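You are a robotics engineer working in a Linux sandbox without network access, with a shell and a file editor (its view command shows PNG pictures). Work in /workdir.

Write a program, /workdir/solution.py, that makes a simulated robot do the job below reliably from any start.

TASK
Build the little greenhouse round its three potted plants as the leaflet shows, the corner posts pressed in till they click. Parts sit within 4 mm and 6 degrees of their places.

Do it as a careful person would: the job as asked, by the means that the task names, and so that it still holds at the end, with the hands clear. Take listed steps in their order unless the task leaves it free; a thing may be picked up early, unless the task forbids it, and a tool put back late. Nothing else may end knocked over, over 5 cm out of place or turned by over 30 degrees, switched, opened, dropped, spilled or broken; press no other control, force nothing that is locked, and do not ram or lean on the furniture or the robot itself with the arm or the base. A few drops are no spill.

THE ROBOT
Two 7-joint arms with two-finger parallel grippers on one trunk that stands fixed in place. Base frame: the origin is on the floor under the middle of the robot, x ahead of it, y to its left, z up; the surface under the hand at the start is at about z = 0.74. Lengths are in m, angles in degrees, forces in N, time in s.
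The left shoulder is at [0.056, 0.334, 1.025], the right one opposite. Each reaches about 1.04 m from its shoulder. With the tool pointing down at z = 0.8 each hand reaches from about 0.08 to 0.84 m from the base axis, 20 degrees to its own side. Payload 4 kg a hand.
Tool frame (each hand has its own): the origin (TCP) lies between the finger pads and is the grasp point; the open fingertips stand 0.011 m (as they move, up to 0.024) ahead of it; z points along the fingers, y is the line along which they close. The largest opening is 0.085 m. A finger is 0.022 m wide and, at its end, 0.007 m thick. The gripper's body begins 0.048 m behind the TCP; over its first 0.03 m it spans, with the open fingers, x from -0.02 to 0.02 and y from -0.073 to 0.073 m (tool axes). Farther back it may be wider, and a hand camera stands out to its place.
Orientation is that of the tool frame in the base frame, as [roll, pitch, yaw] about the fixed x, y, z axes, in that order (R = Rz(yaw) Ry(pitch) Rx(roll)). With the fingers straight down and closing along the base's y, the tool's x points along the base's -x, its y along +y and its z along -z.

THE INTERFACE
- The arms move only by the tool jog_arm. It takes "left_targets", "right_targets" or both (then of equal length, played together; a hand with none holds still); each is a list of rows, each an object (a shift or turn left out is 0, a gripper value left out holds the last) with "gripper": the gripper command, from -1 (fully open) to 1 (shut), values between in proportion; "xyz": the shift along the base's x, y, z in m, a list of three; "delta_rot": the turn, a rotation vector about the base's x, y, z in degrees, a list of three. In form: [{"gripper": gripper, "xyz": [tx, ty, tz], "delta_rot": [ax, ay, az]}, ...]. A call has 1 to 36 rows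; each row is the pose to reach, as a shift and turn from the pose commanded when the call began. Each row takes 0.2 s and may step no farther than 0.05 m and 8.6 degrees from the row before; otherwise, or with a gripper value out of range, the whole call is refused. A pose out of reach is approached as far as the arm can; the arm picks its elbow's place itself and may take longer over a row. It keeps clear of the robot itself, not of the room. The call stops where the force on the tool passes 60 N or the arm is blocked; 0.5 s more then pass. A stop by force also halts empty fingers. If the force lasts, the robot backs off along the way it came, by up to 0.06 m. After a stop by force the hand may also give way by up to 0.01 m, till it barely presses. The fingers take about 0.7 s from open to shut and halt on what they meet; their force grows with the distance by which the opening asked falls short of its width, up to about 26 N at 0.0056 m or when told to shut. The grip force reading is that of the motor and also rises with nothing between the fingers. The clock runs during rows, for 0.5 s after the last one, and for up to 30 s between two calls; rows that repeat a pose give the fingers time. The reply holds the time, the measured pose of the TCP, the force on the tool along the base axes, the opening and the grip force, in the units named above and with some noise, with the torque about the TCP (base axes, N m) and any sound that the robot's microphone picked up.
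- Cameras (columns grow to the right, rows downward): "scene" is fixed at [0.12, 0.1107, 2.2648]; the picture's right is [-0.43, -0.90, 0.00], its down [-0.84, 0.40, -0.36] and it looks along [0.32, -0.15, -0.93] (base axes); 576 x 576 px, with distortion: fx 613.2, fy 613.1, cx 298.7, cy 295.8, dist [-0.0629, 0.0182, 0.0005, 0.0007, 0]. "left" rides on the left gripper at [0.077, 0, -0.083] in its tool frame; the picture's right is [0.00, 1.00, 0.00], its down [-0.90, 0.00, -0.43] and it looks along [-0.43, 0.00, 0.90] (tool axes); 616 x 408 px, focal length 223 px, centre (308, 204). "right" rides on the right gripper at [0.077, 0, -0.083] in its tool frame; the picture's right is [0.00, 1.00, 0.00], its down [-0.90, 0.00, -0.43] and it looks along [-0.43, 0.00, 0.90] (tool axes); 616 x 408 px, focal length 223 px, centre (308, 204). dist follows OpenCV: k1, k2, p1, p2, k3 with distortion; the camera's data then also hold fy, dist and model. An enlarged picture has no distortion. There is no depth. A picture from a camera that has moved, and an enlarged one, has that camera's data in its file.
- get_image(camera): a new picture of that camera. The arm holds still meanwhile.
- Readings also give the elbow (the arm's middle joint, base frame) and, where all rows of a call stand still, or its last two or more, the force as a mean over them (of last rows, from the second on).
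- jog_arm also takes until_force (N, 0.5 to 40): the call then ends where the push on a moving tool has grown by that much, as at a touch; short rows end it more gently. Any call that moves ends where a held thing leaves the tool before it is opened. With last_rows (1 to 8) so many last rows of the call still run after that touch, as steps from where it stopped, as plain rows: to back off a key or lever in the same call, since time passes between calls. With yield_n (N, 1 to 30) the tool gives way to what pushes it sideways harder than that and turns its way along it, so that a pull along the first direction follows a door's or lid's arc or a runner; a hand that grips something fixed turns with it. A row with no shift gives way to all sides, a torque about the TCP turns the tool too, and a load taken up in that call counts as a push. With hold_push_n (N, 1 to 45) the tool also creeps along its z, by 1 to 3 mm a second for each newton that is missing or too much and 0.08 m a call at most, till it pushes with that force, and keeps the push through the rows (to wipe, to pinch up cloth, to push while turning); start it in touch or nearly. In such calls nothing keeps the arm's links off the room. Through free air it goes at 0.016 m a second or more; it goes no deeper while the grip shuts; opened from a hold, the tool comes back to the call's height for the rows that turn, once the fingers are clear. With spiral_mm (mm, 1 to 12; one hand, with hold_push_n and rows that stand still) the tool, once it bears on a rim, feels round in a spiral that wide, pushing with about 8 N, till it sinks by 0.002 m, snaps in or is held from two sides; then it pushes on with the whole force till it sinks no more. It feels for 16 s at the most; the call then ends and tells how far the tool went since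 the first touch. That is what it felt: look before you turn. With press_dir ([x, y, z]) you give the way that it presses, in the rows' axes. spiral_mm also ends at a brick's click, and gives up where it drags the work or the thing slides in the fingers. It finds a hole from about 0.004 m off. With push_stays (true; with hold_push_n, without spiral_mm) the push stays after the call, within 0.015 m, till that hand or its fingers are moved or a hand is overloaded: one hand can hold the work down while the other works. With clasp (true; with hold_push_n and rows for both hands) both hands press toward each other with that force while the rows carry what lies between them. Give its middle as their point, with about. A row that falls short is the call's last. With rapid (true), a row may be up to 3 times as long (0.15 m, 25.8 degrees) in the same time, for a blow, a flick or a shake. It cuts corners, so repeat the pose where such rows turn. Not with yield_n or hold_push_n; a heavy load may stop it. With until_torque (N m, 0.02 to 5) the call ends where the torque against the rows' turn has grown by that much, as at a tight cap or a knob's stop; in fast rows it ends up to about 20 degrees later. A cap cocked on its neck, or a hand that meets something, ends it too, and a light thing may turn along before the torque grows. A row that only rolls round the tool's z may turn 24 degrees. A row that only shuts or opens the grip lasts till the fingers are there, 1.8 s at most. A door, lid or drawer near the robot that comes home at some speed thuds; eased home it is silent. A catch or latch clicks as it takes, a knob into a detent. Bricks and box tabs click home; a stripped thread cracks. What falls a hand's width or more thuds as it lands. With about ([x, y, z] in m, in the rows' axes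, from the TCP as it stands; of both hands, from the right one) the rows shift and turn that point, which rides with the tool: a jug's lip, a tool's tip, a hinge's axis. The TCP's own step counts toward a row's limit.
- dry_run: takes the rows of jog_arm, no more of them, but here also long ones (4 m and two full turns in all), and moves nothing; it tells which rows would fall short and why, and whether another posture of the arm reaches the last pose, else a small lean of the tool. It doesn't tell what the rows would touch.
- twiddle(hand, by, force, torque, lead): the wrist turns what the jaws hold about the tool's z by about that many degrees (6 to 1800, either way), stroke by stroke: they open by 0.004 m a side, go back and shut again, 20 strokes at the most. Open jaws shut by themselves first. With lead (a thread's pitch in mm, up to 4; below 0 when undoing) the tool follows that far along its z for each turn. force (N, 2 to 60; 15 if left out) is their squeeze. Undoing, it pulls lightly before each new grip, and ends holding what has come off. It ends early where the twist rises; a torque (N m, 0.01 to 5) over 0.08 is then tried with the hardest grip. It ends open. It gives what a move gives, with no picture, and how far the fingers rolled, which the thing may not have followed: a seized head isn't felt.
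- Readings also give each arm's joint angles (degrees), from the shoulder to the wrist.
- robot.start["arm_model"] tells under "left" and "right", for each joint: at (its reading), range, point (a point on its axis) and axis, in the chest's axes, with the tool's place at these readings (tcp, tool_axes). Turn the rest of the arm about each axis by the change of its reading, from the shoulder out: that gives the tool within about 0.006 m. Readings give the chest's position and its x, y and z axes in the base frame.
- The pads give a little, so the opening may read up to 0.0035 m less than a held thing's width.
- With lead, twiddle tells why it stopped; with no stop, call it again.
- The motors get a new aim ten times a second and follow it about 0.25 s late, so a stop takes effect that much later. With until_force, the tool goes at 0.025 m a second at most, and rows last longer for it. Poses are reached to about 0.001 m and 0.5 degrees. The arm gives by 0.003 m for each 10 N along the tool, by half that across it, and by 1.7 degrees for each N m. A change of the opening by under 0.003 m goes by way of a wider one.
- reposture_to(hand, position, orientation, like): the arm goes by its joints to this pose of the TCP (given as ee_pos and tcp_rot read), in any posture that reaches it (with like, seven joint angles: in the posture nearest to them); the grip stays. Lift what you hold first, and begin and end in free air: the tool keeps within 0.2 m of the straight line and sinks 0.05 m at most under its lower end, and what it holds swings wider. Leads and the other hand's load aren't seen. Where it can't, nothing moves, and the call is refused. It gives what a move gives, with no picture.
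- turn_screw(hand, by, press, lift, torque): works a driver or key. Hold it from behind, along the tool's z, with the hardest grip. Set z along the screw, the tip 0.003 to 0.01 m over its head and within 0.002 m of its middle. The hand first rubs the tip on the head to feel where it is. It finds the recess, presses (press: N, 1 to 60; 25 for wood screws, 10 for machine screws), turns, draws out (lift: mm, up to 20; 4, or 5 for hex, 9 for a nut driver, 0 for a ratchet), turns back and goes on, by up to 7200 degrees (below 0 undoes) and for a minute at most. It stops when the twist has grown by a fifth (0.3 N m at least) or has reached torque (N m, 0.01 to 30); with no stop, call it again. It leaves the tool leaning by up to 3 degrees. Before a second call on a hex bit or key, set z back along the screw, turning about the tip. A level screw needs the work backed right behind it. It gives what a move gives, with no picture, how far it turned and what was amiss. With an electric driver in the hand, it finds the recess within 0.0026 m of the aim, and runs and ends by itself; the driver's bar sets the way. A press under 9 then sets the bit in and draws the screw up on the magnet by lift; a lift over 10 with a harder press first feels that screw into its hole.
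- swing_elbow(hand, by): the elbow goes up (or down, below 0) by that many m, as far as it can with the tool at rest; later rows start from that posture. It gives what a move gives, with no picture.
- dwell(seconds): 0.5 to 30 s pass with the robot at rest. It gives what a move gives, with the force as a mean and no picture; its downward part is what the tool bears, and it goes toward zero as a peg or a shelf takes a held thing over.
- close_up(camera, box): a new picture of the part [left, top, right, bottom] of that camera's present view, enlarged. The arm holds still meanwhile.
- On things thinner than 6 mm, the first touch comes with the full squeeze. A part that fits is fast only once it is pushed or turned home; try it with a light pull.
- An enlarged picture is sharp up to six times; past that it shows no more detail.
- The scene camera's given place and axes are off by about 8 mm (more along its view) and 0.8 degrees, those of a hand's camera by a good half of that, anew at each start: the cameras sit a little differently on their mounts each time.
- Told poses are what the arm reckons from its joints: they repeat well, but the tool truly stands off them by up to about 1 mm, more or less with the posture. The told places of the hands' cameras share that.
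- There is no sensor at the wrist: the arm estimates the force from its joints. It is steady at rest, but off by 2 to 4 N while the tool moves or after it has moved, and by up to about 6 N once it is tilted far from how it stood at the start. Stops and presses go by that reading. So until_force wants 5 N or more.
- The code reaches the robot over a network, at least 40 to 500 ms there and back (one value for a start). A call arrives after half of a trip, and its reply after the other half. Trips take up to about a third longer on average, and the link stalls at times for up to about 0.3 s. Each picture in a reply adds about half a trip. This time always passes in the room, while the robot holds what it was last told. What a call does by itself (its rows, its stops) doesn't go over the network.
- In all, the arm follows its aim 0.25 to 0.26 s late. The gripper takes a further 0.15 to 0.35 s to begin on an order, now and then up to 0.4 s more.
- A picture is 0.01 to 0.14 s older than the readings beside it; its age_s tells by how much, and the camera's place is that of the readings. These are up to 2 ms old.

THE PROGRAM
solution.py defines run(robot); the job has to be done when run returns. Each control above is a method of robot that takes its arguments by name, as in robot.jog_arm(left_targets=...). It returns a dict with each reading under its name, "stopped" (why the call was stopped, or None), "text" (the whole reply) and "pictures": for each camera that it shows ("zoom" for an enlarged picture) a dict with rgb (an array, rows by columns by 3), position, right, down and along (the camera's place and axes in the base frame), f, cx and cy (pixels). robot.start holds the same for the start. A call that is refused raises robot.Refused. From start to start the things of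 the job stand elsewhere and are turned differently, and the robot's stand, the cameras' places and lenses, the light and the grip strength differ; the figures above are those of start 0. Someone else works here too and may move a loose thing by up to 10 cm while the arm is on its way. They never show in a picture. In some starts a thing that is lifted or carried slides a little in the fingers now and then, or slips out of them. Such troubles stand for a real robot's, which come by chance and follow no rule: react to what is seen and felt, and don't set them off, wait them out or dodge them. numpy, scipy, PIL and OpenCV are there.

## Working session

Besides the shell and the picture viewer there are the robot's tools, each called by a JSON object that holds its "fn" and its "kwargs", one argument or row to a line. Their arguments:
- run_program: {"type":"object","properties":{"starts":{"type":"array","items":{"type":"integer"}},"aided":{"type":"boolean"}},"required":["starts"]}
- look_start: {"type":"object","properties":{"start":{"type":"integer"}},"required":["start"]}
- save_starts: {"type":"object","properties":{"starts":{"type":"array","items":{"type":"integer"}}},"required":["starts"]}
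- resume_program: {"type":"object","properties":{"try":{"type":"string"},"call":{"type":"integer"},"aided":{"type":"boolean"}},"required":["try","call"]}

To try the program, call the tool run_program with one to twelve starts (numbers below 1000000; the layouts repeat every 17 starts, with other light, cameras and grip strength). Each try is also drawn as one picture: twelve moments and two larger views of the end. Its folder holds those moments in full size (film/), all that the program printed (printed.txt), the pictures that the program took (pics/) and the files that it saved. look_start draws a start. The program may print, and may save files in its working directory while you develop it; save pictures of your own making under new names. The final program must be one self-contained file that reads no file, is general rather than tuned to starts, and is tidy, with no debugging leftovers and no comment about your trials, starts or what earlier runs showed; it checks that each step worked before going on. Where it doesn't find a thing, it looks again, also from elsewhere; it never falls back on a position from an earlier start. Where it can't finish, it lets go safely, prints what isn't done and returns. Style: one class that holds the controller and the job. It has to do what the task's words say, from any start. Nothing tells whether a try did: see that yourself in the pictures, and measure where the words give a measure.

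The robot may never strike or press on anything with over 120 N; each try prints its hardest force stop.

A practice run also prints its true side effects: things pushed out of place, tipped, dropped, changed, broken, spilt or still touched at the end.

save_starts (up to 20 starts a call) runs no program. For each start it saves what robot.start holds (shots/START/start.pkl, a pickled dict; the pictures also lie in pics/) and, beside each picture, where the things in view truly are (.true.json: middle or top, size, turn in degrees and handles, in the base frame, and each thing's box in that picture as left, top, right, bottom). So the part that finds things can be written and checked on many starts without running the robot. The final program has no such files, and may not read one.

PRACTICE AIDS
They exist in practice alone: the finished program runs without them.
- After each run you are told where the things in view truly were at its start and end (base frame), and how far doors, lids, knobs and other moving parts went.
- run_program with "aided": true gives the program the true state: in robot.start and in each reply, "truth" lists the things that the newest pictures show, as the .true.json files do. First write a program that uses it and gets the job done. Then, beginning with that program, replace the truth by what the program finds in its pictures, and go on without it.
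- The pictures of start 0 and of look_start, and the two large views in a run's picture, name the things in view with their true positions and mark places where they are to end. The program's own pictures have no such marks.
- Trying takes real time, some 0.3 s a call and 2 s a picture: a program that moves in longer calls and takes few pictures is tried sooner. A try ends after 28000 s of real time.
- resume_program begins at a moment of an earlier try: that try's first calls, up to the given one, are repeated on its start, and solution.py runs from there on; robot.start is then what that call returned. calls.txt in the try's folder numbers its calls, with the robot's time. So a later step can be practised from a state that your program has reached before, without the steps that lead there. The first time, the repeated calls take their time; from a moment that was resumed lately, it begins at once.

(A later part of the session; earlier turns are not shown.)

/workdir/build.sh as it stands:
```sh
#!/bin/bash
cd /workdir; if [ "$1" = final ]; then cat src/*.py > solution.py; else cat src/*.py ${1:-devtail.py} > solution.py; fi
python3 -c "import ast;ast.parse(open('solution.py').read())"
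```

```bash
cd /workdir && cat src/a_geometry.py src/b_shapes.py
```

```text
"""Builds the little greenhouse: pots, posts, wall panes, roof frame, roof panes, ridge cap.

Every part has a small 3-D model. The hand cameras are calibrated on the slate base; parts are
found by colour and then measured by fitting the model's edges to enlarged pictures.
"""
from contextlib import suppress
from functools import lru_cache
from itertools import permutations, product
from types import SimpleNamespace as Record

import cv2
import numpy as np
from scipy.linalg import block_diag
from scipy.ndimage import maximum_filter1d
from scipy.optimize import least_squares
from scipy.spatial import ConvexHull
from scipy.spatial.transform import Rotation

MM = 0.001
DEG = np.pi / 180
UP = np.array([0.0, 0.0, 1.0])


# ---------------------------------------------------------------- rigid poses (4 x 4)

def pose(position=(0, 0, 0), rotation=None):
    matrix = np.eye(4)
    matrix[:3, 3] = position
    if rotation is not None:
        matrix[:3, :3] = rotation
    return matrix


def shift(x=0.0, y=0.0, z=0.0):
    return pose((x, y, z))


def spin(vector):
    """Rotation matrix of a rotation vector in radians."""
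    return cv2.Rodrigues(np.array(vector, float))[0]


def rotvec(rotation):
    return Rotation.from_matrix(rotation).as_rotvec()


def turn(axis, degrees):
    return pose(rotation=spin(np.eye(3)["xyz".index(axis)] * degrees * DEG))


def inverse(matrix):
    return pose(-matrix[:3, :3].T @ matrix[:3, 3], matrix[:3, :3].T)


def carry(matrix, points):
    return np.asarray(points) @ matrix[:3, :3].T + matrix[:3, 3]


def nudge(matrix, step):
    """The pose after a small shift and turn along its own axes."""
    return matrix @ pose(step[:3], spin(step[3:]))


def offset(first, second):
    """The step with which nudge leads from the first pose to the second."""
    between = inverse(first) @ second
    return np.r_[between[:3, 3], rotvec(between[:3, :3])]


def unit(vectors):
    return vectors / np.maximum(np.linalg.norm(vectors, axis=-1, keepdims=True), 1e-12)


def heading(matrix):
    return np.degrees(np.arctan2(matrix[1, 0], matrix[0, 0]))


def tilt(matrix):
    return np.degrees(np.arccos(np.clip(matrix[2, 2], -1, 1)))


def spread(along, across, height, roll, pitch, yaw):
    """Standard deviations of a pose along its own axes, given in mm and degrees."""
    return np.r_[np.array([along, across, height]) * MM, np.array([roll, pitch, yaw]) * DEG]


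def own_axes(matrix, sigma):
    """Standard deviations along the outer axes, as those along the pose's own axes."""
    return np.sqrt(sigma.reshape(2, 3) ** 2 @ matrix[:3, :3] ** 2).ravel()


def close(first, second, metres, degrees):
    step = offset(first, second)
    return np.linalg.norm(step[:3]) < metres and np.linalg.norm(step[3:]) < degrees * DEG


# ---------------------------------------------------------------- shapes made of convex solids (mm)

def block(xs, ys, zs):
    return list(product(xs, ys, zs))


def circle(radius, z, x=0.0, y=0.0, count=24):
    angles = np.arange(count) * 2 * np.pi / count
    return [(x + radius * np.cos(a), y + radius * np.sin(a), z) for a in angles]


def lathe(profile, x=0.0, y=0.0, count=24):
    return [point for radius, z in profile for point in circle(radius, z, x, y, count)]


def square(half, z, x=0.0, y=0.0):
    return [(x + half * i, y + half * j, z) for i, j in ((-1, -1), (1, -1), (1, 1), (-1, 1))]


def mirrored(points, flips=((1, 1), (-1, 1), (1, -1), (-1, -1))):
    return [np.array(points, float) * (i, j, 1) for i, j in flips]


def bulk(solids):
    """The bounding planes of convex solids, stacked, with the index of each solid's first."""
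    planes = [np.unique(ConvexHull(np.array(s) * MM).equations.round(7), axis=0) for s in solids]
    return Record(planes=np.vstack(planes), first=np.cumsum([0] + [len(p) for p in planes[:-1]]))


def distance(body, points):
    """How far points lie outside the solids (below 0: inside)."""
    heights = points @ body.planes[:, :3].T + body.planes[:, 3]
    return np.maximum.reduceat(heights, body.first, axis=1).min(axis=1)


def clearance(body, extent, points):
    """The least distance of points from the solids, which span the points extent; 0.01 m at the most."""
    near = ((points > extent.min(axis=0) - 0.01) & (points < extent.max(axis=0) + 0.01)).all(axis=1)
    return distance(body, points[near]).min() if near.any() else 0.01


def hides(body, points, eye):
    """Which points the solids hide from the eye."""
    start = points @ body.planes[:, :3].T + body.planes[:, 3]
    rate = (eye - points) @ body.planes[:, :3].T
    rate[np.abs(rate) < 1e-12] = 1e-12
    crossing = -start / rate
    enter = np.maximum.reduceat(np.where(rate < 0, crossing, 0), body.first, axis=1)
    leave = np.minimum.reduceat(np.where(rate > 0, crossing, 1), body.first, axis=1)
    return (np.maximum(enter, 0) < np.minimum(leave, 1)).any(axis=1)


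def make_shape(colour, solids, holes=(), cover=(), lowest=-np.inf):
    """A part's model: its solids, and points along their edges with the two faces that meet there.

    holes are outlines (anticlockwise, facing up); cover is solids that only hide things; edges
    under the height lowest are left out.
    """
    edges = []
    for corners in solids:
        hull = ConvexHull(np.array(corners) * MM)
        for i, neighbours in enumerate(hull.neighbors):
            for j in neighbours[neighbours > i]:
                normals = hull.equations[[i, j], :3]
                if normals[0] @ normals[1] < 0.9999:
                    ends = hull.points[np.intersect1d(hull.simplices[i], hull.simplices[j])]
                    edges.append((*ends, *normals, False))
    for outline in holes:
        outline = np.array(outline) * MM
        for a, b in zip(outline, np.roll(outline, -1, axis=0)):
            edges.append((a, b, UP, unit(np.cross(UP, b - a)), True))
    rows = []
    for a, b, one, other, is_hole in edges:
        count = max(1, int(1.2 * np.sqrt(np.linalg.norm(b - a) / MM)))
        rows += [np.r_[a + (b - a) * (k + 0.5) / count, unit(b - a), one, other, is_hole] for k in range(count)]
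    rows = np.array([row for row in rows if row[2] > lowest * MM])
    body = bulk(solids)
    # Where solids join flush, or one lies inside another, there is no edge to see.
    side = np.cross(rows[:, 3:6], rows[:, 6:9])
    angles = (np.arange(24) + 0.37) * np.pi / 12
    filled = sum(distance(body, rows[:, :3] + 0.2 * MM * (np.cos(a) * rows[:, 6:9] + np.sin(a) * side)) < 0
                 for a in angles)
    rounded = np.sum(rows[:, 6:9] * rows[:, 9:12], axis=1) > 0.85
    keep = (rows[:, 12] > 0) | np.where(rounded, filled <= 12, (filled != 12) & (filled < 22))
    rows, rounded = rows[keep], rounded[keep]
    return Record(points=rows[:, :3], tangents=rows[:, 3:6], one=rows[:, 6:9], other=rows[:, 9:12],
                  hole=rows[:, 12] > 0, rounded=rounded, colour=np.full(len(rows), colour), solid=body,
                  solids=[np.array(corners) * MM for corners in solids],
                  body=bulk([*solids, *cover]), corners=np.vstack([*solids, *cover]) * MM)


def merge(members):
    """One rigid model from (shape, pose) pairs."""
    def gather(key, move=lambda place, values: values):
        return np.concatenate([move(place, getattr(shape, key)) for shape, place in members])

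    def rotate(place, vectors):
        return vectors @ place[:3, :3].T

    counts = np.cumsum([0] + [len(shape.body.planes) for shape, _ in members])
    body = Record(planes=np.vstack([shape.body.planes @ inverse(place) for shape, place in members]),
                  first=np.concatenate([shape.body.first + n for (shape, _), n in zip(members, counts)]))
    return Record(points=gather("points", carry), tangents=gather("tangents", rotate), one=gather("one", rotate),
                  other=gather("other", rotate), hole=gather("hole"), rounded=gather("rounded"),
                  colour=gather("colour"), solid=members[0][0].solid, solids=members[0][0].solids, body=body,
                  corners=gather("corners", carry))


def pane_border(half_length, low, high, faces, border=6.7):
    """The four bars of a pane, as (x, across the pane, through it) triples."""
    inner = half_length - border
    return [block((-half_length, -inner), (low, high), faces), block((inner, half_length), (low, high), faces),
            block((-inner, inner), (low, low + border), faces), block((-inner, inner), (high - border, high), faces)]


def make_shapes():
    """The models. x runs along a part and z up; the origin is in the middle of the face that it sits on."""
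    here, ends, sides = pose(), ((1, 1), (-1, 1)), ((1, 1), (1, -1))
    slab = [block((-120, 120), (-75, 75), (-22, 0))]
    sockets = [square(6.3, 0, x, y) for x in (-100, 100) for y in (-55, 55)]
    rings = [circle(radius, 10, x)[::way] for x in (-60, 0, 60) for radius, way in ((20.1, 1), (23.9, -1))]
    rib = block((2.1, 9), (2.1, 9), (0, 85)) + block((3.4, 8), (3.4, 8), (95,))
    gable = [(x, y, z) for x in (103, 109) for y, z in ((-60, 0), (60, 0), (-60, 15.5), (60, 15.5), (0, 43))]
    ledge = [(x, y, z) for x in (91, 103) for y, z in ((-60, 0), (60, 0), (-60, 10.2), (60, 10.2), (0, 37))]
    shapes = {
        "base": merge([(make_shape("slate", slab, sockets), here),
                       (make_shape("any", [block((-1, 1), (-1, 1), (-9, -8))], rings,
                                   [lathe([(20, 0), (20, 3)], x, count=8) for x in (-60, 0, 60)]), here)]),
        "pot": make_shape("clay", [lathe([(17.5, 0.4), (21.3, 32.7)], count=36), lathe([(23, 32.7), (23, 42.5)], count=36)],
                          [circle(20.3, 42.5, count=36)], [lathe([(17, 46), (19, 54), (8, 67)], count=12)]),
        "post": make_shape("white", mirrored(rib) + [block((-4, 4), (-4, 4), (0, 95)),
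                                                     square(6, 0) + square(6, -11.5) + square(4, -14),
                                                     lathe([(3.1, 95), (3.1, 98), (1.5, 102.3)], count=12)]),
        "frame": make_shape("white", mirrored(gable, ends) + mirrored(ledge, ends)
                            + mirrored(block((-109, 109), (46, 64), (0, 8)), sides)
                            + mirrored(block((-109, 109), (60, 64), (8, 18)), sides)
                            + [block((-103, 103), (-7, 7), (27.5, 44))],
                            [circle(3.5, 44, x, count=12) for x in (-60, 60)]),
        "roof pane": merge([(make_shape("green", pane_border(101.5, -27, 27, (0, 3))), here),
                            (make_shape("any", [lathe([(7, 3), (7, 16.7), (5.8, 17.9)], count=16)]), here)]),
        "cap": make_shape("green", [block((-100, 100), (-11.9, 11.9), (0, 2.8)), block((-84.5, 84.5), (-4, 4), (2.8, 16.6))]
                          + [lathe([(3, 0), (3, -8.5), (1.3, -12)], x, count=12) for x in (-60, 60)])}
    for kind, half in (("long pane", 94.5), ("short pane", 49.5)):
        bars = [np.array(bar)[:, [0, 2, 1]] for bar in pane_border(half, 0, 93, (-1.5, 1.5))]
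        shapes[kind] = make_shape("green", bars, lowest=25)
    return shapes


# How each kind is found and handled (mm and degrees). In the order in which they are sought.
#   rests: how it may lie: its turn, the height of what it lies on, and the yaws to try
#   turns: how many turns about its z leave it the same
#   grip:  the height at which it is gripped, its width there, the opening to take it and to leave it
#   tips:  how low the fingertips may go on it, the best first
#   yaws:  where the hand's camera may stand, seen from its x
#   entry: the height over its seat from which it may touch
LEVEL = pose()
KINDS = {
    "base": Record(rests=[(LEVEL, 0, range(-180, 0, 5))], turns=2),
    "frame": Record(rests=[(LEVEL, 7, range(0, 180, 4))],
                    turns=2, grip=(36, 14, 34, 30), tips=(14, 26), yaws=(0,), entry=8),
    "post": Record(rests=[*((LEVEL, 11, [yaw]) for yaw in (0, 30, 60)), (turn("y", 90), 4, range(0, 360, 10))],
                   turns=4, grip=(72, 18, 36, 32), tips=(56, 65), yaws=(0,), entry=14),
    "pot": Record(rests=[(LEVEL, 4, [0]), (turn("y", 80.3), 4, range(0, 360, 20))],
                  turns=12, grip=(37.7, 46, 66, 60), tips=(14, 24), yaws=(0,), entry=10),
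    "roof pane": Record(rests=[(LEVEL, 4, range(0, 180, 3)), (LEVEL, 14, range(0, 180, 3))],
                        turns=2, grip=(14, 14, 32, 28), tips=(5,), yaws=(90, 60, 120), entry=10),
    "cap": Record(rests=[(LEVEL, 5, range(0, 180, 3)), (turn("x", 49), 4, range(0, 360, 3))],
                  turns=2, grip=(13, 8, 17, 17), tips=(5, 8), yaws=(0,), entry=12),
    "long pane": Record(rests=[(LEVEL, 9, range(0, 180, 3))],
                        turns=2, grip=(83, 3, 20, 13), tips=(52, 60, 68), yaws=(0,), entry=103),
    "short pane": Record(rests=[(LEVEL, 9, range(0, 180, 5))],
                         turns=2, grip=(83, 3, 20, 13), tips=(52, 60, 68), yaws=(0,), entry=103)}
WALL_PANES = ("long pane", "short pane")
EDGE_ON = (*WALL_PANES, "cap")    # the hand that holds these sees too little of them
LEANS = (-80, -45, -30, -15, 0, 12, 22, 30, 37, 45, 55, 70, 90)
PLANTS = {"ruby houseleek": (0.51, 0.305, 0.185), "white ghost plant": (0.335, 0.34, 0.325),
          "golden sedum": (0.475, 0.41, 0.115)}    # their shares of red, green and blue; from left to right


def leaflet():
    """The seats in the order of the leaflet: what goes there, on which part, and where on it."""
    def seat(name, kind, on, x=0, y=0, z=0, turned=LEVEL, plant=None):
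        return Record(name=name, kind=kind, on=on, place=shift(x * MM, y * MM, z * MM) @ turned, plant=plant, part=None)

    rows, ends = (("far", 1), ("near", -1)), (("right", 1), ("left", -1))
    return ([seat(f"potted {plant}", "pot", "base", x, plant=plant) for plant, x in zip(PLANTS, (-60, 0, 60))]
            + [seat(f"{row} {end} post", "post", "base", 100 * i, 55 * j) for row, j in rows for end, i in ends]
            + [seat(f"{end} wall pane", "short pane", "base", x=100 * i, turned=turn("z", 90)) for end, i in ends]
            + [seat(f"{row} wall pane", "long pane", "base", y=55 * j) for row, j in rows]
            + [seat("roof frame", "frame", "base", z=95)]
            + [seat(f"{row} roof pane", "roof pane", "frame", 0, 32.9 * j, 22.3, turn("x", -24 * j)) for row, j in rows]
            + [seat("ridge cap", "cap", "frame", z=44)])


def grasps(kind):
    """The ways to grip a kind: a cost, and the tool's pose in the part's frame."""
    spec = KINDS[kind]
    height, width = spec.grip[:2]
    for (rank, tips), yaw, lean in product(enumerate(spec.tips), spec.yaws, LEANS):
        slant = min(abs(lean), 55) * DEG
        beyond = (height - tips - 8 * np.sin(slant)) / np.cos(slant)
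        yield (2 * rank + (yaw != spec.yaws[0]) + min(((lean - 15) / 20) ** 2, 5),
               upright_tool((0, 0, height * MM), yaw, lean) @ shift(z=beyond * MM - finger_reach(width * MM)))


def centred(hold, kind):
    """A part's pose in the tool frame once the fingers have drawn it to their middle."""
    return shift(y=-carry(hold, (0, 0, KINDS[kind].grip[0] * MM))[1]) @ hold


def finger_reach(gap):
    """How far the fingertips stand ahead of the TCP at this opening."""
    return 0.0238 - 0.0128 * (max(gap - 0.01, 0) / 0.075) ** 2.2


def gripper_solids(gap):
    """Fingers, links, palm, wrist and camera in the tool frame (mm)."""
    half, tip = gap / 2 / MM, finger_reach(gap) / MM
    pad = block((-11.2, 11.2), (half, half + 7.5), (tip - 38, tip - 3)) + block((-8, 8), (half, half + 7.5), (tip,))
    back = block((-9, 9), (half + 7, half + 14), (tip - 48, tip - 8))
    link = block((-14, 14), (half + 5, half + 22), (tip - 42,)) + block((-19, 19), (5, 58 + half * 0.35), (-64, -80))
    sides = ((1, 1), (1, -1))
    return mirrored(pad, sides) + mirrored(back, sides) + mirrored(link, sides) + [
        block((-21, 21), (-40, 40), (-80, -50)), lathe([(40, -84), (46, -150), (46, -260)], count=8),
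        block((52, 104), (-24, 24), (-125, -72))]


@lru_cache(maxsize=None)
def gripper_model(gap):
    """The gripper's solids, and points all over them."""
    solids, points = gripper_solids(gap), []
    for corners in solids:
        corners = np.array(corners) * MM
        pairs = ConvexHull(corners).simplices[:, [[0, 1], [1, 2], [0, 2]]].reshape(-1, 2)
        for a, b in corners[np.unique(np.sort(pairs, axis=1), axis=0)]:
            points.append(np.linspace(a, b, 2 + int(np.linalg.norm(b - a) / 0.016)))
    return Record(body=bulk(solids), skin=np.unique(np.vstack(points).round(4), axis=0))
```

```bash
cd /workdir && cat src/c_vision.py src/d_arms.py; cat rep.py
```

```text
# ---------------------------------------------------------------- pictures

AREA = ((0.30, 0.88), (-0.60, 0.64))    # where things are sought: the ranges of x and y
CELL, LAYER = 2.5 * MM, 4 * MM          # the grid on which they are sought


def ramp(values, low, high):
    return np.clip((values - low) / (high - low), 0, 1)


def colour_share(rgb, colour):
    """How surely (0 to 1) white-balanced pixels have a colour."""
    total = rgb.sum(axis=-1) + 12
    red, green, blue = (rgb[..., k] / total for k in range(3))
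    if colour == "green":
        return ramp(green - red, 0.015, 0.06) * ramp(green - blue, 0.0, 0.03)
    if colour == "white":
        return ramp(red - blue, 0.125, 0.075) * ramp(green - red, 0.04, 0.015) * ramp(total, 140, 220)
    if colour == "slate":
        return ramp(red - blue, 0.10, 0.05) * ramp(green - red, 0.05, 0.025) * ramp(total, 100, 160)
    if colour == "clay":
        return ramp(red - 2 * green + blue, 0.07, 0.14) * ramp(red - green, 0.10, 0.16)
    return np.ones_like(total)


def project(view, points):
    local = carry(inverse(view.camera), points)
    return local[..., :2] / np.maximum(local[..., 2:], 0.01) * view.focal + view.centre


def in_picture(view, pixels, margin=3):
    height, width = view.image.shape[:2]
    return ((pixels > margin) & (pixels < (width - 1 - margin, height - 1 - margin))).all(axis=-1)


def sample(image, pixels):
    pixels = pixels.astype(np.float32)
    return cv2.remap(image, pixels[..., 0], pixels[..., 1], cv2.INTER_LINEAR, borderMode=cv2.BORDER_REPLICATE)


def hidden(view, points, blockers):
    """Which points the camera's own gripper or one of the blockers (body, pose) hides."""
    result = np.zeros(len(points), bool)
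    for body, place in [view.gripper] + list(blockers):
        back = inverse(place)
        result |= hides(body, carry(back, points), carry(back, view.camera[:3, 3]))
    return result


def edges_in_view(shape, place, view, blockers):
    """The model's visible edge points: pixel, normal (into the part), and how a nudge moves them."""
    eye = carry(inverse(place), view.camera[:3, 3])
    sight = unit(eye - shape.points)
    one, other = np.sum(shape.one * sight, axis=1), np.sum(shape.other * sight, axis=1)
    outline = (one * other < 0) & ~shape.hole
    wanted = np.where(shape.hole, one > 0.2, outline | ((one > 0) & (other > 0) & ~shape.rounded))
    wanted &= np.abs(np.sum(shape.tangents * sight, axis=1)) < 0.99
    wanted &= in_picture(view, project(view, carry(place, shape.points)))
    index = np.flatnonzero(wanted)
    outward = unit(shape.one[index] + shape.other[index])
    lifted = shape.points[index] + 0.15 * MM * outward + 0.3 * MM * sight[index]
    seen = ~hides(shape.body, lifted, eye) & ~hidden(view, carry(place, lifted), blockers)
    index, outward = index[seen], outward[seen]
    points = shape.points[index]
    pixels = project(view, carry(place, points))
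    along = unit(project(view, carry(place, points + 1e-5 * shape.tangents[index])) - pixels)
    normals = np.c_[-along[:, 1], along[:, 0]]
    slope = np.stack([np.sum((project(view, carry(place, points + 1e-5 * axis)) - pixels) * normals, axis=1)
                      for axis in np.eye(3)], axis=1) / 1e-5
    outward = np.where(shape.hole[index, None], shape.other[index], outward)
    sign = np.where(np.sum(slope * outward, axis=1) > 0, -1, 1)[:, None]
    normals, slope = normals * sign, slope * sign
    beyond = points + 0.6 * MM * outward
    free = (outline[index] & ~hides(shape.body, beyond, beyond - 0.3 * sight[index])) | shape.hole[index]
    return Record(points=points, pixels=pixels, normals=normals, outline=free, colour=shape.colour[index],
                  jacobian=np.c_[slope, np.cross(points, slope)])


def edge_profiles(view, edges, reach):
    """Edge strength across each edge point, at half-pixel steps from -reach to reach pixels."""
    steps = np.arange(-2 * reach - 4, 2 * reach + 5) / 2
    line = edges.pixels[:, None] + edges.normals[:, None] * steps[None, :, None]
    along = edges.normals[:, None, ::-1] * (1, -1)
    rgb = sum(sample(view.image, line + k * along) for k in (-1.2, 0, 1.2)) / 3
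    level = rgb[:, 4:-4].mean(axis=2) + 40
    contrast = np.linalg.norm(rgb[:, 5:-3] - rgb[:, 3:-5], axis=2) / level
    share = np.empty(rgb.shape[:2])
    for colour in np.unique(edges.colour):
        share[edges.colour == colour] = colour_share(rgb[edges.colour == colour], colour)
    inside, outside = np.maximum(share[:, 7:-1], share[:, 8:]), share[:, :-8]
    inside = np.maximum(inside, view.lenience)
    fitting = np.where(edges.outline[:, None], inside * (1 - 0.5 * outside),
                       0.6 * np.minimum(inside, np.maximum(outside, view.lenience)))
    return contrast, fitting


def search_pose(shape, place, views, sigma, blockers):
    """The nudge, within about 2.5 sigma, that puts the most model edges on picture edges."""
    tables = []
    for view in views:
        edges = edges_in_view(shape, place, view, blockers)
        if len(edges.points):
            reach = int(np.clip(2.5 * np.percentile(np.linalg.norm(edges.jacobian * sigma, axis=1), 90), 4, 70))
            contrast, fitting = edge_profiles(view, edges, reach)
            peak = contrast / np.maximum(maximum_filter1d(contrast, 7, axis=1), 1e-6)
            strength = np.pad(contrast / (contrast + 0.05) * peak ** 2 * fitting, ((0, 0), (1, 1)))
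            stride = 1 + len(edges.points) // 300
            tables.append((edges.jacobian[::stride].astype(np.float32), strength[::stride], reach))
    if not tables:
        return place
    random = np.random.default_rng(0)
    best, scale = np.zeros((1, 6)), 1.2
    while True:
        trials = best[random.integers(len(best), size=1500)] + random.normal(size=(1500, 6)) * sigma * scale
        trials = np.vstack([best, trials]).astype(np.float32)
        score, widest = -0.5 * np.sum((trials / sigma) ** 2, axis=1), 0
        for jacobian, strength, reach in tables:
            width = reach * scale / 8
            widest = max(widest, width)
            blurred = maximum_filter1d(strength, 2 * int(2 * width) + 1, axis=1)
            blurred = cv2.GaussianBlur(blurred, (0, 0), sigmaX=max(width, 0.7), sigmaY=1e-3)
            column = np.clip((2 * (trials @ jacobian.T + reach) + 1.5).astype(np.int32), 0, strength.shape[1] - 1)
            score += blurred.ravel()[column + np.arange(len(strength)) * strength.shape[1]].sum(axis=1)
        best = trials[np.argsort(-score)[:30]]
        if widest < 0.2:
            return nudge(place, best[0].astype(float))
        scale *= 0.55


def match_edges(shape, place, view, blockers, reach):
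    """The visible edge points with the offset (pixels) and weight of the nearest fitting picture edge."""
    edges = edges_in_view(shape, place, view, blockers)
    if not len(edges.points):
        edges.offset = edges.weight = np.zeros(0)
        return edges
    contrast, fitting = edge_profiles(view, edges, reach)
    steps = np.arange(-2 * reach + 1, 2 * reach) / 2
    before, middle, after = contrast[:, :-2], contrast[:, 1:-1], contrast[:, 2:]
    strength = middle / (middle + 0.05) * fitting[:, 1:-1] * ((middle >= before) & (middle > after) & (middle > 0.02))
    pick = np.arange(len(middle)), np.argmax(strength * np.exp(-(steps / reach) ** 2), axis=1)
    bend = np.minimum(before[pick] - 2 * middle[pick] + after[pick], -1e-6)
    edges.offset = steps[pick[1]] + np.clip(0.25 * (before[pick] - after[pick]) / bend, -0.25, 0.25)
    edges.weight = strength[pick]
    return edges


def fit_pose(shape, guess, views, sigma, blockers=()):
    """Fits a model to pictures. Gives its pose, the share of its outline found, and how all its edges agree.

    Among several pictures each may shift a little, since the cameras' told poses do not quite agree.
    """
    place = search_pose(shape, guess, views, sigma, blockers)
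    prior = np.r_[sigma, np.repeat([view.focal * (2e-3 if len(views) > 1 else 1e-6) for view in views], 2)]
    shifts = np.zeros((len(views), 2))
    for reach in (5, 4, 3, 2, 2):
        matches = [match_edges(shape, place, Record(**{**vars(view), "centre": view.centre + moved}), blockers, reach)
                   for view, moved in zip(views, shifts)]
        jacobian, found, weight, outline, points = (np.concatenate([getattr(m, key) for m in matches])
                                                    for key in ("jacobian", "offset", "weight", "outline", "points"))
        jacobian = np.c_[jacobian, block_diag(*[m.normals for m in matches])]
        step, drift = np.zeros(len(prior)), np.r_[offset(guess, place), shifts.ravel()]
        for _ in range(4):
            trust = weight / (1 + ((found - jacobian @ step) / (0.3 * reach)) ** 2) ** 2
            information = jacobian.T @ (jacobian * trust[:, None]) + np.diag(prior ** -2.0)
            step = np.linalg.solve(information, jacobian.T @ (trust * found) - drift / prior ** 2)
        place, shifts = nudge(place, step[:6]), shifts + step[6:].reshape(-1, 2)
    miss = np.abs(found - jacobian @ step)
    hit = ((miss < 1.2) & (weight > 0.1))[outline]
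    facing, ahead = unit(jacobian[outline, :3]) ** 2, points[outline, :2] > 0
    sides = np.c_[facing[:, :2] * ahead, facing[:, :2] * ~ahead, facing[:, 2]]
    weakest = ((hit @ sides + 2) / (sides.sum(axis=0) + 3)).min()
    return Record(pose=place, quality=min(hit.sum() / max(len(hit), 20), 0.15 + 1.2 * weakest),
                  agreement=weight @ np.exp(-miss ** 2) / max(len(miss), 20), matches=matches)


def cover(view, shape, place):
    """Marks the pixels that a model takes up as no longer clear."""
    for corners in shape.solids:
        outline = cv2.convexHull(np.rint(project(view, carry(place, corners))).astype(np.int32))
        cv2.fillConvexPoly(view.clear, outline, 0)


def colour_maps(views, colour):
    """Each view with a picture of two layers: its share of a colour, and where it is clear."""
    return [(view, np.dstack([colour_share(view.image, colour) * view.clear, view.clear]).astype(np.float32))
            for view in views]


def colour_at(maps, points):
    """The mean share of the colour at these points."""
    total = sum(sample(image, pixels[None])[0] * in_picture(view, pixels)[:, None]
                for view, image in maps for pixels in [project(view, points)])
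    return np.mean(total[:, 0] / np.maximum(total[:, 1], 1))


def colour_layer(maps, corner, rows, columns):
    """The share of the colour on a level grid that begins at the corner; rows go along x."""
    total = 0
    for view, image in maps:
        lens = np.r_[np.c_[view.focal * np.eye(2), view.centre], [UP]]
        plane = lens @ inverse(view.camera)[:3] @ np.c_[(0, CELL, 0, 0), (CELL, 0, 0, 0), (*corner, 1)]
        total = total + cv2.warpPerspective(image, plane, (columns, rows), flags=cv2.INTER_LINEAR | cv2.WARP_INVERSE_MAP)
    return cv2.GaussianBlur(total[..., 0] / np.maximum(total[..., 1], 1), (0, 0), 0.7)


def probes(shape, resting):
    """Points in a model's solids, and points just beside them as seen from above."""
    random = np.random.default_rng(0)
    cloud = shape.points[random.integers(len(shape.points), size=4000)] + random.normal(size=(4000, 3)) * 4 * MM
    depth, up = distance(shape.solid, cloud), resting[2, :3]
    beside = ~hides(shape.solid, cloud - up, cloud + up)

    def scattered(points, count=40):
        chosen = [points[0]]
        gaps = np.full(len(points), np.inf)
        while len(chosen) < count:
            gaps = np.minimum(gaps, np.linalg.norm(points - chosen[-1], axis=1))
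            chosen.append(points[gaps.argmax()])
        return np.array(chosen)
    return (scattered(cloud[(depth < -0.9 * MM) & (depth > -3 * MM)]),
            scattered(cloud[beside & (depth > 6 * MM) & (depth < 9 * MM)]))


def propose(shape, rests, maps, count):
    """The poses where a colour best fills the model and not its rim. rests holds (pose, yaws) pairs."""
    margin = int(0.16 / CELL)
    xs, ys = (np.arange(low - margin * CELL, high + margin * CELL, CELL) for low, high in AREA)
    rows, columns = len(xs) - 2 * margin, len(ys) - 2 * margin
    layers, proposals = {}, []

    def layer(level):
        if level not in layers:
            layers[level] = colour_layer(maps, (xs[0], ys[0], level * LAYER), len(xs), len(ys))
        return layers[level]

    for resting, yaws in rests:
        best, best_yaw = np.full((rows, columns), -np.inf, np.float32), np.zeros((rows, columns))
        inside, outside = probes(shape, resting)
        for yaw in yaws:
            score = np.zeros((rows, columns), np.float32)
            for points, add in ((inside, np.add), (outside, np.subtract)):
                cells = np.rint(carry(turn("z", yaw) @ resting, points) / (CELL, CELL, LAYER)).astype(int)
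                for i, j, level in cells + (margin, margin, 0):
                    add(score, layer(level)[i:i + rows, j:j + columns], out=score)
            best_yaw[score > best] = yaw
            np.maximum(best, score, out=best)
        peaks = np.argwhere(best == cv2.dilate(best, np.ones((11, 11))))
        for i, j in peaks[np.argsort(-best[tuple(peaks.T)])[:count]]:
            place = shift(xs[i + margin], ys[j + margin]) @ turn("z", best_yaw[i, j]) @ resting
            proposals.append((best[i, j] / len(inside), place))
    least = max(0.08, 0.3 * max(score for score, _ in proposals))
    return [place for score, place in proposals if score > least]

# ---------------------------------------------------------------- arms

DOWN = pose(rotation=np.diag([1.0, -1.0, -1.0]))    # fingers down, camera on the far side


def upright_tool(position, yaw=0.0, lean=0.0):
    """A tool pose; with lean above 0 the fingers point toward the camera's side."""
    return pose(position) @ turn("z", yaw) @ DOWN @ turn("y", lean)


def swing_and_yaw(tool):
    """Splits an orientation into a yaw about the vertical and the swing away from it."""
    axis = np.cross(-UP, tool[:3, 2])
    swing = unit(axis) * np.arctan2(np.linalg.norm(axis), -tool[2, 2])
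    return swing, heading(pose(rotation=spin(-swing)) @ tool)


def path(start, end, stride, yaw=None):
    """Poses from start to end, a row apart. The hand never rolls through camera-toward-the-robot."""
    (swing, start_yaw), (end_swing, end_yaw) = swing_and_yaw(start), swing_and_yaw(end)
    if yaw is not None:
        start_yaw += 360 * round((yaw - start_yaw) / 360)
    if abs((end_yaw - start_yaw + 180) % 360 - 180) < 30 and yaw is None:
        end_yaw = start_yaw + (end_yaw - start_yaw + 180) % 360 - 180
    angle = np.linalg.norm(end_swing - swing) / DEG + abs(end_yaw - start_yaw)
    count = int(max(1, np.ceil(np.linalg.norm(end[:3, 3] - start[:3, 3]) / stride), np.ceil(angle / 8.4)))
    return [pose(start[:3, 3] + (end - start)[:3, 3] * t, spin(swing + (end_swing - swing) * t))
            @ turn("z", start_yaw + (end_yaw - start_yaw) * t) @ DOWN for t in np.arange(1, count + 1) / count]


def make_arm(start, hand):
    model, chest = start["arm_model"][hand], pose(start["chest position"], np.array(start["chest axes"]).T)
    points = carry(chest, model["point"])
    tool = chest @ pose(model["tcp"], Rotation.from_matrix(np.array(model["tool_axes"]).T).as_matrix())
    return Record(at=np.radians(model["at"]), limits=np.radians(model["range"]), points=points, tool=tool,
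                  axes=unit(np.array(model["axis"]) @ chest[:3, :3].T), way=np.sign(model["axis"][0][2]),
                  lengths=np.linalg.norm(np.diff([points[1], points[3], points[5], tool[:3, 3]], axis=0), axis=1))


def forward(arm, joints):
    """The tool's pose, the joints' places and the Jacobian at these joint angles."""
    chain, points, axes = pose(), [], []
    for point, axis, angle in zip(arm.points, arm.axes, joints - arm.at):
        points.append(carry(chain, point))
        axes.append(chain[:3, :3] @ axis)
        rotation = spin(axis * angle)
        chain = chain @ pose(point - rotation @ point, rotation)
    tool, points, axes = chain @ arm.tool, np.array(points), np.array(axes)
    return tool, points, np.vstack([np.cross(axes, tool[:3, 3] - points).T, axes.T])


def follow(arm, joints, target):
    """The joints after a jog to a near pose (least joint motion), the joints' places, and the miss."""
    for _ in range(4):
        tool, points, jacobian = forward(arm, joints)
        error = np.r_[(target - tool)[:3, 3], rotvec(target[:3, :3] @ tool[:3, :3].T)]
        joints = joints + jacobian.T @ np.linalg.solve(jacobian @ jacobian.T + 1e-4 * np.eye(6), error)
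        joints = np.clip(joints, *arm.limits.T)
    return joints, points, np.linalg.norm(error * (1, 1, 1, 0.1, 0.1, 0.1))


def swivel(points):
    """By how many degrees the elbow has swung round from straight up, given the joints' places."""
    line = unit(points[5] - points[1])
    return np.degrees(np.arccos(np.clip(unit(np.cross(line, points[3] - points[1])) @ unit(np.cross(line, UP)), -1, 1)))


def links(elbow, wrist, tool):
    """Points along the forearm and the hand, and in the hand's camera."""
    return np.vstack([np.linspace(elbow, wrist, 4), np.linspace(wrist, tool[:3, 3], 5), carry(tool, (0.06, 0, -0.1))])


def apart(first, second):
    return np.linalg.norm(first[:, None] - second, axis=2).min()


def elbow_up(arm, tool):
    """Joint angles (degrees) that reach a pose with the elbow straight up, and the elbow's and wrist's places."""
    upper, lower, hand = arm.lengths
    wrist = tool[:3, 3] - hand * tool[:3, 2]
    line = wrist - arm.points[1]
    span = np.clip(np.linalg.norm(line), upper - lower + MM, upper + lower - 1e-6)
    azimuth = np.arctan2(line[1], line[0])
    rise = np.arctan2(line[2], np.hypot(*line[:2])) + np.arccos((upper ** 2 + span ** 2 - lower ** 2) / (2 * upper * span))
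    bend = np.pi - np.arccos((upper ** 2 + lower ** 2 - span ** 2) / (2 * upper * lower))
    forearm = spin(UP * azimuth) @ (np.cos(rise - bend), 0, np.sin(rise - bend))
    elbow_axis, wrist_axis = spin(UP * azimuth)[:, 1], unit(np.cross(forearm, tool[:3, 2]))

    def angle(first, second, about):
        return np.arctan2(np.cross(first, second) @ about, first @ second)
    return np.degrees([arm.way * azimuth, np.pi / 2 - rise, 0, bend, -arm.way * angle(elbow_axis, wrist_axis, forearm),
                       angle(forearm, tool[:3, 2], wrist_axis),
                       -arm.way * angle(wrist_axis, -tool[:3, 1], tool[:3, 2])]), wrist - lower * forearm, wrist


def strain(arm, tool):
    """How awkward a pose is for the arm: 0 when easy, above about 10 when out of the question."""
    joints, elbow, wrist = elbow_up(arm, tool)
    stretch = np.linalg.norm(wrist - arm.points[1]) - arm.lengths[:2].sum()
    excess = np.array([(stretch + 0.035) / 0.008, (joints[3] - 130) / 3.5, (abs(joints[4]) - 90) / 20,
                       (24 - joints[5]) / 6, (joints[5] - 100) / 4, (abs(joints[6]) - 135) / 9,
                       (arm.wall + 0.13 - wrist[1]) / 0.012, (0.26 - apart(links(elbow, wrist, tool), arm.other)) / 0.015])
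    return np.sum(np.maximum(excess, 0) ** 2)


# compact report of dev.txt files: only what is unusual
import sys,re,glob,numpy as np
def arr(s): return np.array([float(x) for x in s.split()])
for d in sorted(x for a in sys.argv[1:] for x in glob.glob('runs/'+a)):
    print('==',d[5:],open(d+'/dev.txt').read().split('\n')[-2]); head=None; rp=0
    for l in open(d+'/dev.txt'):
        l=re.sub(' +',' ',l.rstrip()); odd=False
        if re.match(r'#\d+ t=\d+ [\w ]+: ',l): head=l; odd='STAGE' in l
        elif 'survey' in l: continue
        elif 'reposture_to []' in l: rp+=1
        elif re.match(r' (take|aim|inspect|watch)',l):
            m=re.search(r'q ([\d.]+) step \[(.*?)\]',l); e=re.search(r'err \[(.*?)\] yaw (\S+) tilt (\S+)/(\S+)',l)
            st=arr(m[2]); odd=float(m[1])<.5 or np.abs(st[:3]).max()>3 or np.abs(st[3:]).max()>2.5
            if e: odd|=np.abs(arr(e[1])*[1,1,.6]).max()>2 or abs(float(e[2]))>1.5 or abs(float(e[3])-float(e[4]))>2
            l=l.split(" track")[0]+(" qs"+l.split(" qs")[1] if " qs" in l else "")
        elif l.startswith(' site'): odd=float(l.split()[2])<.5
        elif l.startswith(' rest'): odd=np.abs(arr(re.search(r'\[(.*?)\]',l)[1])).max()>2
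        elif 'jog_arm' in l:
            x=re.sub(r'"stopped in row \d+ \(\w+ hand\): the force on the tool changed.*?got"','',l); x=re.sub(r"'hardest press[^']*'|'stops so far: \d+'",'',x).replace("'heard: snap'",'').split('jog_arm')[1].strip(' [],')
            odd=bool(x); l=l[:230]
        elif not l.startswith('real'): odd=True
        if odd:
            if head: print(head)
            if l!=head: print(l)
            head=None
    print('   repostures',rp)
```

```bash
cd /workdir && ./build.sh && cp -r src bak/src011 && ls runs | tail -5
```

```text
010_start2
010_start6
010_start7
010_start8
010_start9
```

{"fn": "run_program", "kwargs": {
  "starts": [48,49,50],
  "aided": true
}}

```text
start 48: the program ran to its end; ended at 644 s after 438 calls; force stops 0; side effects: none; picture: runs/011_start48/film.png
truly, at the start (base frame, m): potted ruby houseleek middle [0.465, -0.379, 0.773], turned -62.0 degrees; potted white ghost plant middle [0.449, 0.205, 0.774], turned 138.0 degrees; potted golden sedum middle [0.483, 0.074, 0.774], turned -26.0 degrees; long wall pane middle [0.629, 0.43, 0.795], turned -90.0 degrees; long wall pane middle [0.679, 0.43, 0.795], turned -90.0 degrees; short wall pane middle [0.579, 0.5, 0.795], turned -90.0 degrees; short wall pane middle [0.579, 0.36, 0.795], turned -90.0 degrees; roof frame middle [0.758, -0.207, 0.771], turned -161.0 degrees; roof pane middle [0.515, 0.43, 0.766], turned -90.0 degrees; roof pane middle [0.516, -0.076, 0.764], turned 171.0 degrees; ridge cap middle [0.452, 0.43, 0.765], turned -90.0 degrees; corner post middle [0.733, 0.52, 0.809], turned -90.0 degrees; corner post middle [0.733, 0.46, 0.809], turned -90.0 degrees; corner post middle [0.733, 0.4, 0.809], turned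 -90.0 degrees; corner post middle [0.733, 0.34, 0.809], turned -90.0 degrees; greenhouse pane board middle [0.595, 0.43, 0.755], turned -90.0 degrees
truly, at the end (base frame, m): potted ruby houseleek middle [0.626, 0.195, 0.795], turned 28.0 degrees; potted white ghost plant middle [0.625, 0.135, 0.796], turned 18.0 degrees; potted golden sedum middle [0.626, 0.074, 0.796], turned -86.0 degrees; long wall pane middle [0.57, 0.136, 0.808], turned -90.0 degrees; long wall pane middle [0.68, 0.134, 0.808], turned 90.0 degrees; short wall pane middle [0.626, 0.035, 0.808], turned 0.0 degrees; short wall pane middle [0.626, 0.235, 0.808], turned -180.0 degrees; roof frame middle [0.625, 0.135, 0.879], turned -90.0 degrees; roof pane middle [0.587, 0.135, 0.887], turned -90.0 degrees; roof pane middle [0.663, 0.133, 0.887], turned -90.0 degrees; ridge cap middle [0.625, 0.135, 0.904], turned 90.0 degrees; corner post middle [0.68, 0.035, 0.806], turned -90.0 degrees; corner post middle [0.68, 0.235, 0.806], turned -90.0 degrees; corner post middle [0.57, 0.035, 0.806], turned -90.0 degrees; corner post middle [0.57, 0.235, 0.806], turned -90.0 degrees; greenhouse roof board middle [0.607, -0.143, 0.748], turned -91.0 degrees
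The greenhouse is built.

start 49: the program ran to its end; ended at 656 s after 449 calls; force stops 0; side effects: none; picture: runs/011_start49/film.png
truly, at the start (base frame, m): potted ruby houseleek middle [0.524, -0.389, 0.773], turned 114.0 degrees; potted white ghost plant middle [0.464, 0.127, 0.774], turned 85.0 degrees; potted golden sedum middle [0.541, -0.289, 0.783], turned -114.0 degrees; long wall pane middle [0.679, 0.38, 0.795], turned -90.0 degrees; long wall pane middle [0.729, 0.38, 0.795], turned -90.0 degrees; short wall pane middle [0.629, 0.45, 0.795], turned -90.0 degrees; short wall pane middle [0.629, 0.31, 0.795], turned -90.0 degrees; roof frame middle [0.735, -0.205, 0.771], turned -90.0 degrees; roof pane middle [0.565, 0.38, 0.766], turned -90.0 degrees; roof pane middle [0.619, -0.278, 0.766], turned 93.0 degrees; ridge cap middle [0.502, 0.38, 0.765], turned -90.0 degrees; corner post middle [0.783, 0.47, 0.809], turned -90.0 degrees; corner post middle [0.783, 0.41, 0.809], turned -90.0 degrees; corner post middle [0.783, 0.35, 0.809], turned -90.0 degrees; corner post middle [0.783, 0.29, 0.809], turned -90.0 degrees; greenhouse roof board middle [0.645, -0.205, 0.748], turned -90.0 degrees
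truly, at the end (base frame, m): potted ruby houseleek middle [0.675, 0.145, 0.795], turned -159.0 degrees; potted white ghost plant middle [0.675, 0.085, 0.796], turned -4.0 degrees; potted golden sedum middle [0.674, 0.026, 0.796], turned -24.0 degrees; long wall pane middle [0.731, 0.084, 0.808], turned -90.0 degrees; long wall pane middle [0.62, 0.085, 0.808], turned 90.0 degrees; short wall pane middle [0.675, 0.185, 0.808], turned 0.0 degrees; short wall pane middle [0.675, -0.015, 0.808], turned 0.0 degrees; roof frame middle [0.675, 0.085, 0.879], turned -90.0 degrees; roof pane middle [0.713, 0.085, 0.887], turned -90.0 degrees; roof pane middle [0.637, 0.086, 0.887], turned 90.0 degrees; ridge cap middle [0.675, 0.085, 0.904], turned 90.0 degrees; corner post middle [0.62, 0.185, 0.806], turned -90.0 degrees; corner post middle [0.62, -0.015, 0.806], turned -90.0 degrees; corner post middle [0.73, 0.185, 0.806], turned -90.0 degrees; corner post middle [0.73, -0.015, 0.806], turned -90.0 degrees; greenhouse roof board middle [0.645, -0.205, 0.748], turned -90.0 degrees
The greenhouse is built.

start 50: the program ran to its end; ended at 678 s after 449 calls; force stops 0; side effects: none; picture: runs/011_start50/film.png
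truly, at the start (base frame, m): potted ruby houseleek middle [0.539, -0.323, 0.782], turned -170.0 degrees; potted white ghost plant middle [0.509, 0.076, 0.774], turned 127.0 degrees; potted golden sedum middle [0.493, 0.0, 0.774], turned -98.0 degrees; long wall pane middle [0.679, 0.38, 0.795], turned -90.0 degrees; long wall pane middle [0.729, 0.38, 0.795], turned -90.0 degrees; short wall pane middle [0.629, 0.45, 0.795], turned -90.0 degrees; short wall pane middle [0.629, 0.31, 0.795], turned -90.0 degrees; roof frame middle [0.773, -0.233, 0.771], turned -94.0 degrees; roof pane middle [0.565, 0.38, 0.766], turned -90.0 degrees; roof pane middle [0.61, -0.205, 0.766], turned -90.0 degrees; ridge cap middle [0.502, 0.38, 0.765], turned -90.0 degrees; corner post middle [0.783, 0.47, 0.809], turned -90.0 degrees; corner post middle [0.783, 0.41, 0.809], turned -90.0 degrees; corner post middle [0.783, 0.35, 0.809], turned -90.0 degrees; corner post middle [0.783, 0.29, 0.809], turned -90.0 degrees; greenhouse pane board middle [0.645, 0.38, 0.755], turned -90.0 degrees
truly, at the end (base frame, m): potted ruby houseleek middle [0.676, 0.145, 0.795], turned -79.0 degrees; potted white ghost plant middle [0.675, 0.085, 0.796], turned 37.0 degrees; potted golden sedum middle [0.675, 0.025, 0.796], turned -161.0 degrees; long wall pane middle [0.729, 0.084, 0.808], turned -90.0 degrees; long wall pane middle [0.62, 0.084, 0.808], turned 90.0 degrees; short wall pane middle [0.676, 0.185, 0.808], turned 180.0 degrees; short wall pane middle [0.675, -0.015, 0.808], turned 0.0 degrees; roof frame middle [0.675, 0.085, 0.879], turned -90.0 degrees; roof pane middle [0.713, 0.087, 0.887], turned -90.0 degrees; roof pane middle [0.637, 0.085, 0.887], turned -90.0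 degrees; ridge cap middle [0.675, 0.085, 0.904], turned -90.0 degrees; corner post middle [0.62, 0.185, 0.806], turned -90.0 degrees; corner post middle [0.62, -0.015, 0.806], turned -90.0 degrees; corner post middle [0.73, 0.185, 0.806], turned -90.0 degrees; corner post middle [0.73, -0.015, 0.806], turned -90.0 degrees; greenhouse roof board middle [0.645, -0.205, 0.748], turned -90.0 degrees
The greenhouse is built.
```

```bash
cd /workdir && python3 rep.py '011*' | cut -c1-200; grep -h "survey wall" runs/011*/dev.txt; grep -h "examine" runs/011*/dev.txt
```

```text
== 011_start48 real time 1336
#302 t=442 near wall pane: left cost 0.9 lean 12 yaw -90>-90 from [630.2 430.6 748.4]
 inspect #330 n1 q 0.95 step [ 0.8 0.2 0. -0.3 0.4 0.5] err [ 0. -2.1 -0.1] yaw 0.6 tilt 0.5/0
#378 t=552 near roof pane: left cost 3.6 lean 30 yaw -100>0 from [516.5 -75.5 753.8]
#407 t=596 examine [(0, np.float64(0.97), np.float64(0.4)), (0, np.float64(0.97), np.float64(0.4)), (49, np.float64(0.58), np.float64(0.25)), (48, np.float64(0.45), np.float64(0.27))]
   repostures 2
== 011_start49 real time 1384
#217 t=310 right wall pane: left cost 1.6 lean 12 yaw -90>0 from [628.3 310.4 747.9]
 aim #231 n2 q 0.82 step [-1.8 -0. -0.8 -0. -0.1 0.2] err [-2.2 0.5 -1.8] yaw 0.2 tilt 0.3/0 qs [44, 45, 45, 37, 35, 30, 40]
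#387 t=561 near roof pane: right cost 5.2 lean 45 yaw 30>25 from [563.4 380.1 755.8]
#416 t=601 examine [(0, np.float64(0.98), np.float64(0.39)), (0, np.float64(0.99), np.float64(0.39)), (48, np.float64(0.64), np.float64(0.25)), (48, np.float64(0.5), np.float64(0.26))]
   repostures 2
== 011_start50 real time 1412
#115 t=182 potted golden sedum: left cost 0.3 lean 12 yaw 0>-60 from [492.7 -0.5 740. ]
 aim #128 n1 q 0.95 step [ 1.5 -0.3 -12.7 0. -3.1 0. ] err [-0.5 -0.4 -0.9] yaw 0.0 tilt 2.9/3 qs [29, 42, 46, 47, 47, 21, 18]
#198 t=298 near left post: left cost 0.7 lean 22 yaw 1>0 from [782.7 470.9 765.6]
 take #205 n2 q 0.67 step [ 0.1 0. 1.5 0. -0.2 0. ] err [ 0.5 -0.6 3.5] yaw 0.1 tilt 0.1/0
 aim #211 n1 q 0.80 step [ 0.9 -0.3 -2.2 0.1 -0.1 -0. ] err [ 1. -0.5 3.6] yaw 0.1 tilt 0.3/0 qs [28, 30, 29, 14, 14, 15, 18]
 aim #214 n1 q 0.87 step [-0.1 0. -0.2 0. 0. -0. ] err [ 0.5 -0.8 3.5] yaw -0.4 tilt 0.3/0 qs [30, 30, 22, 17, 18, 18, 28]
 rest [ 0.8 -0. 2.6] F [0.7, 0.9, -0.2] heard: snap
#385 t=586 near roof pane: right cost 5.1 lean 45 yaw 30>26 from [564.7 380.2 756.4]
#414 t=625 examine [(0, np.float64(0.97), np.float64(0.38)), (0, np.float64(0.97), np.float64(0.38)), (49, np.float64(0.56), np.float64(0.2)), (48, np.float64(0.52), np.float64(0.24))]
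#414 t=625 ridge cap: left cost 2.1 lean 22 yaw -90>-90 from [502.3 379.7 762.9]
 aim #433 n2 q 0.86 step [-0.1 0.1 -3.4 -0.1 -0.2 0. ] err [ 0.4 -0.1 0.2] yaw 0.2 tilt 0.1/0 qs [40, 40, 40, 40, 17, 14, 40]
   repostures 5
#4 t=7 survey wall -0.48499999999999976
#4 t=7 survey wall -0.5299999999999998
#4 t=7 survey wall -0.5349999999999998
#407 t=596 examine [(0, np.float64(0.97), np.float64(0.4)), (0, np.float64(0.97), np.float64(0.4)), (49, np.float64(0.58), np.float64(0.25)), (48, np.float64(0.45), np.float64(0.27))]
#416 t=601 examine [(0, np.float64(0.98), np.float64(0.39)), (0, np.float64(0.99), np.float64(0.39)), (48, np.float64(0.64), np.float64(0.25)), (48, np.float64(0.5), np.float64(0.26))]
#414 t=625 examine [(0, np.float64(0.97), np.float64(0.38)), (0, np.float64(0.97), np.float64(0.38)), (49, np.float64(0.56), np.float64(0.2)), (48, np.float64(0.52), np.float64(0.24))]
```

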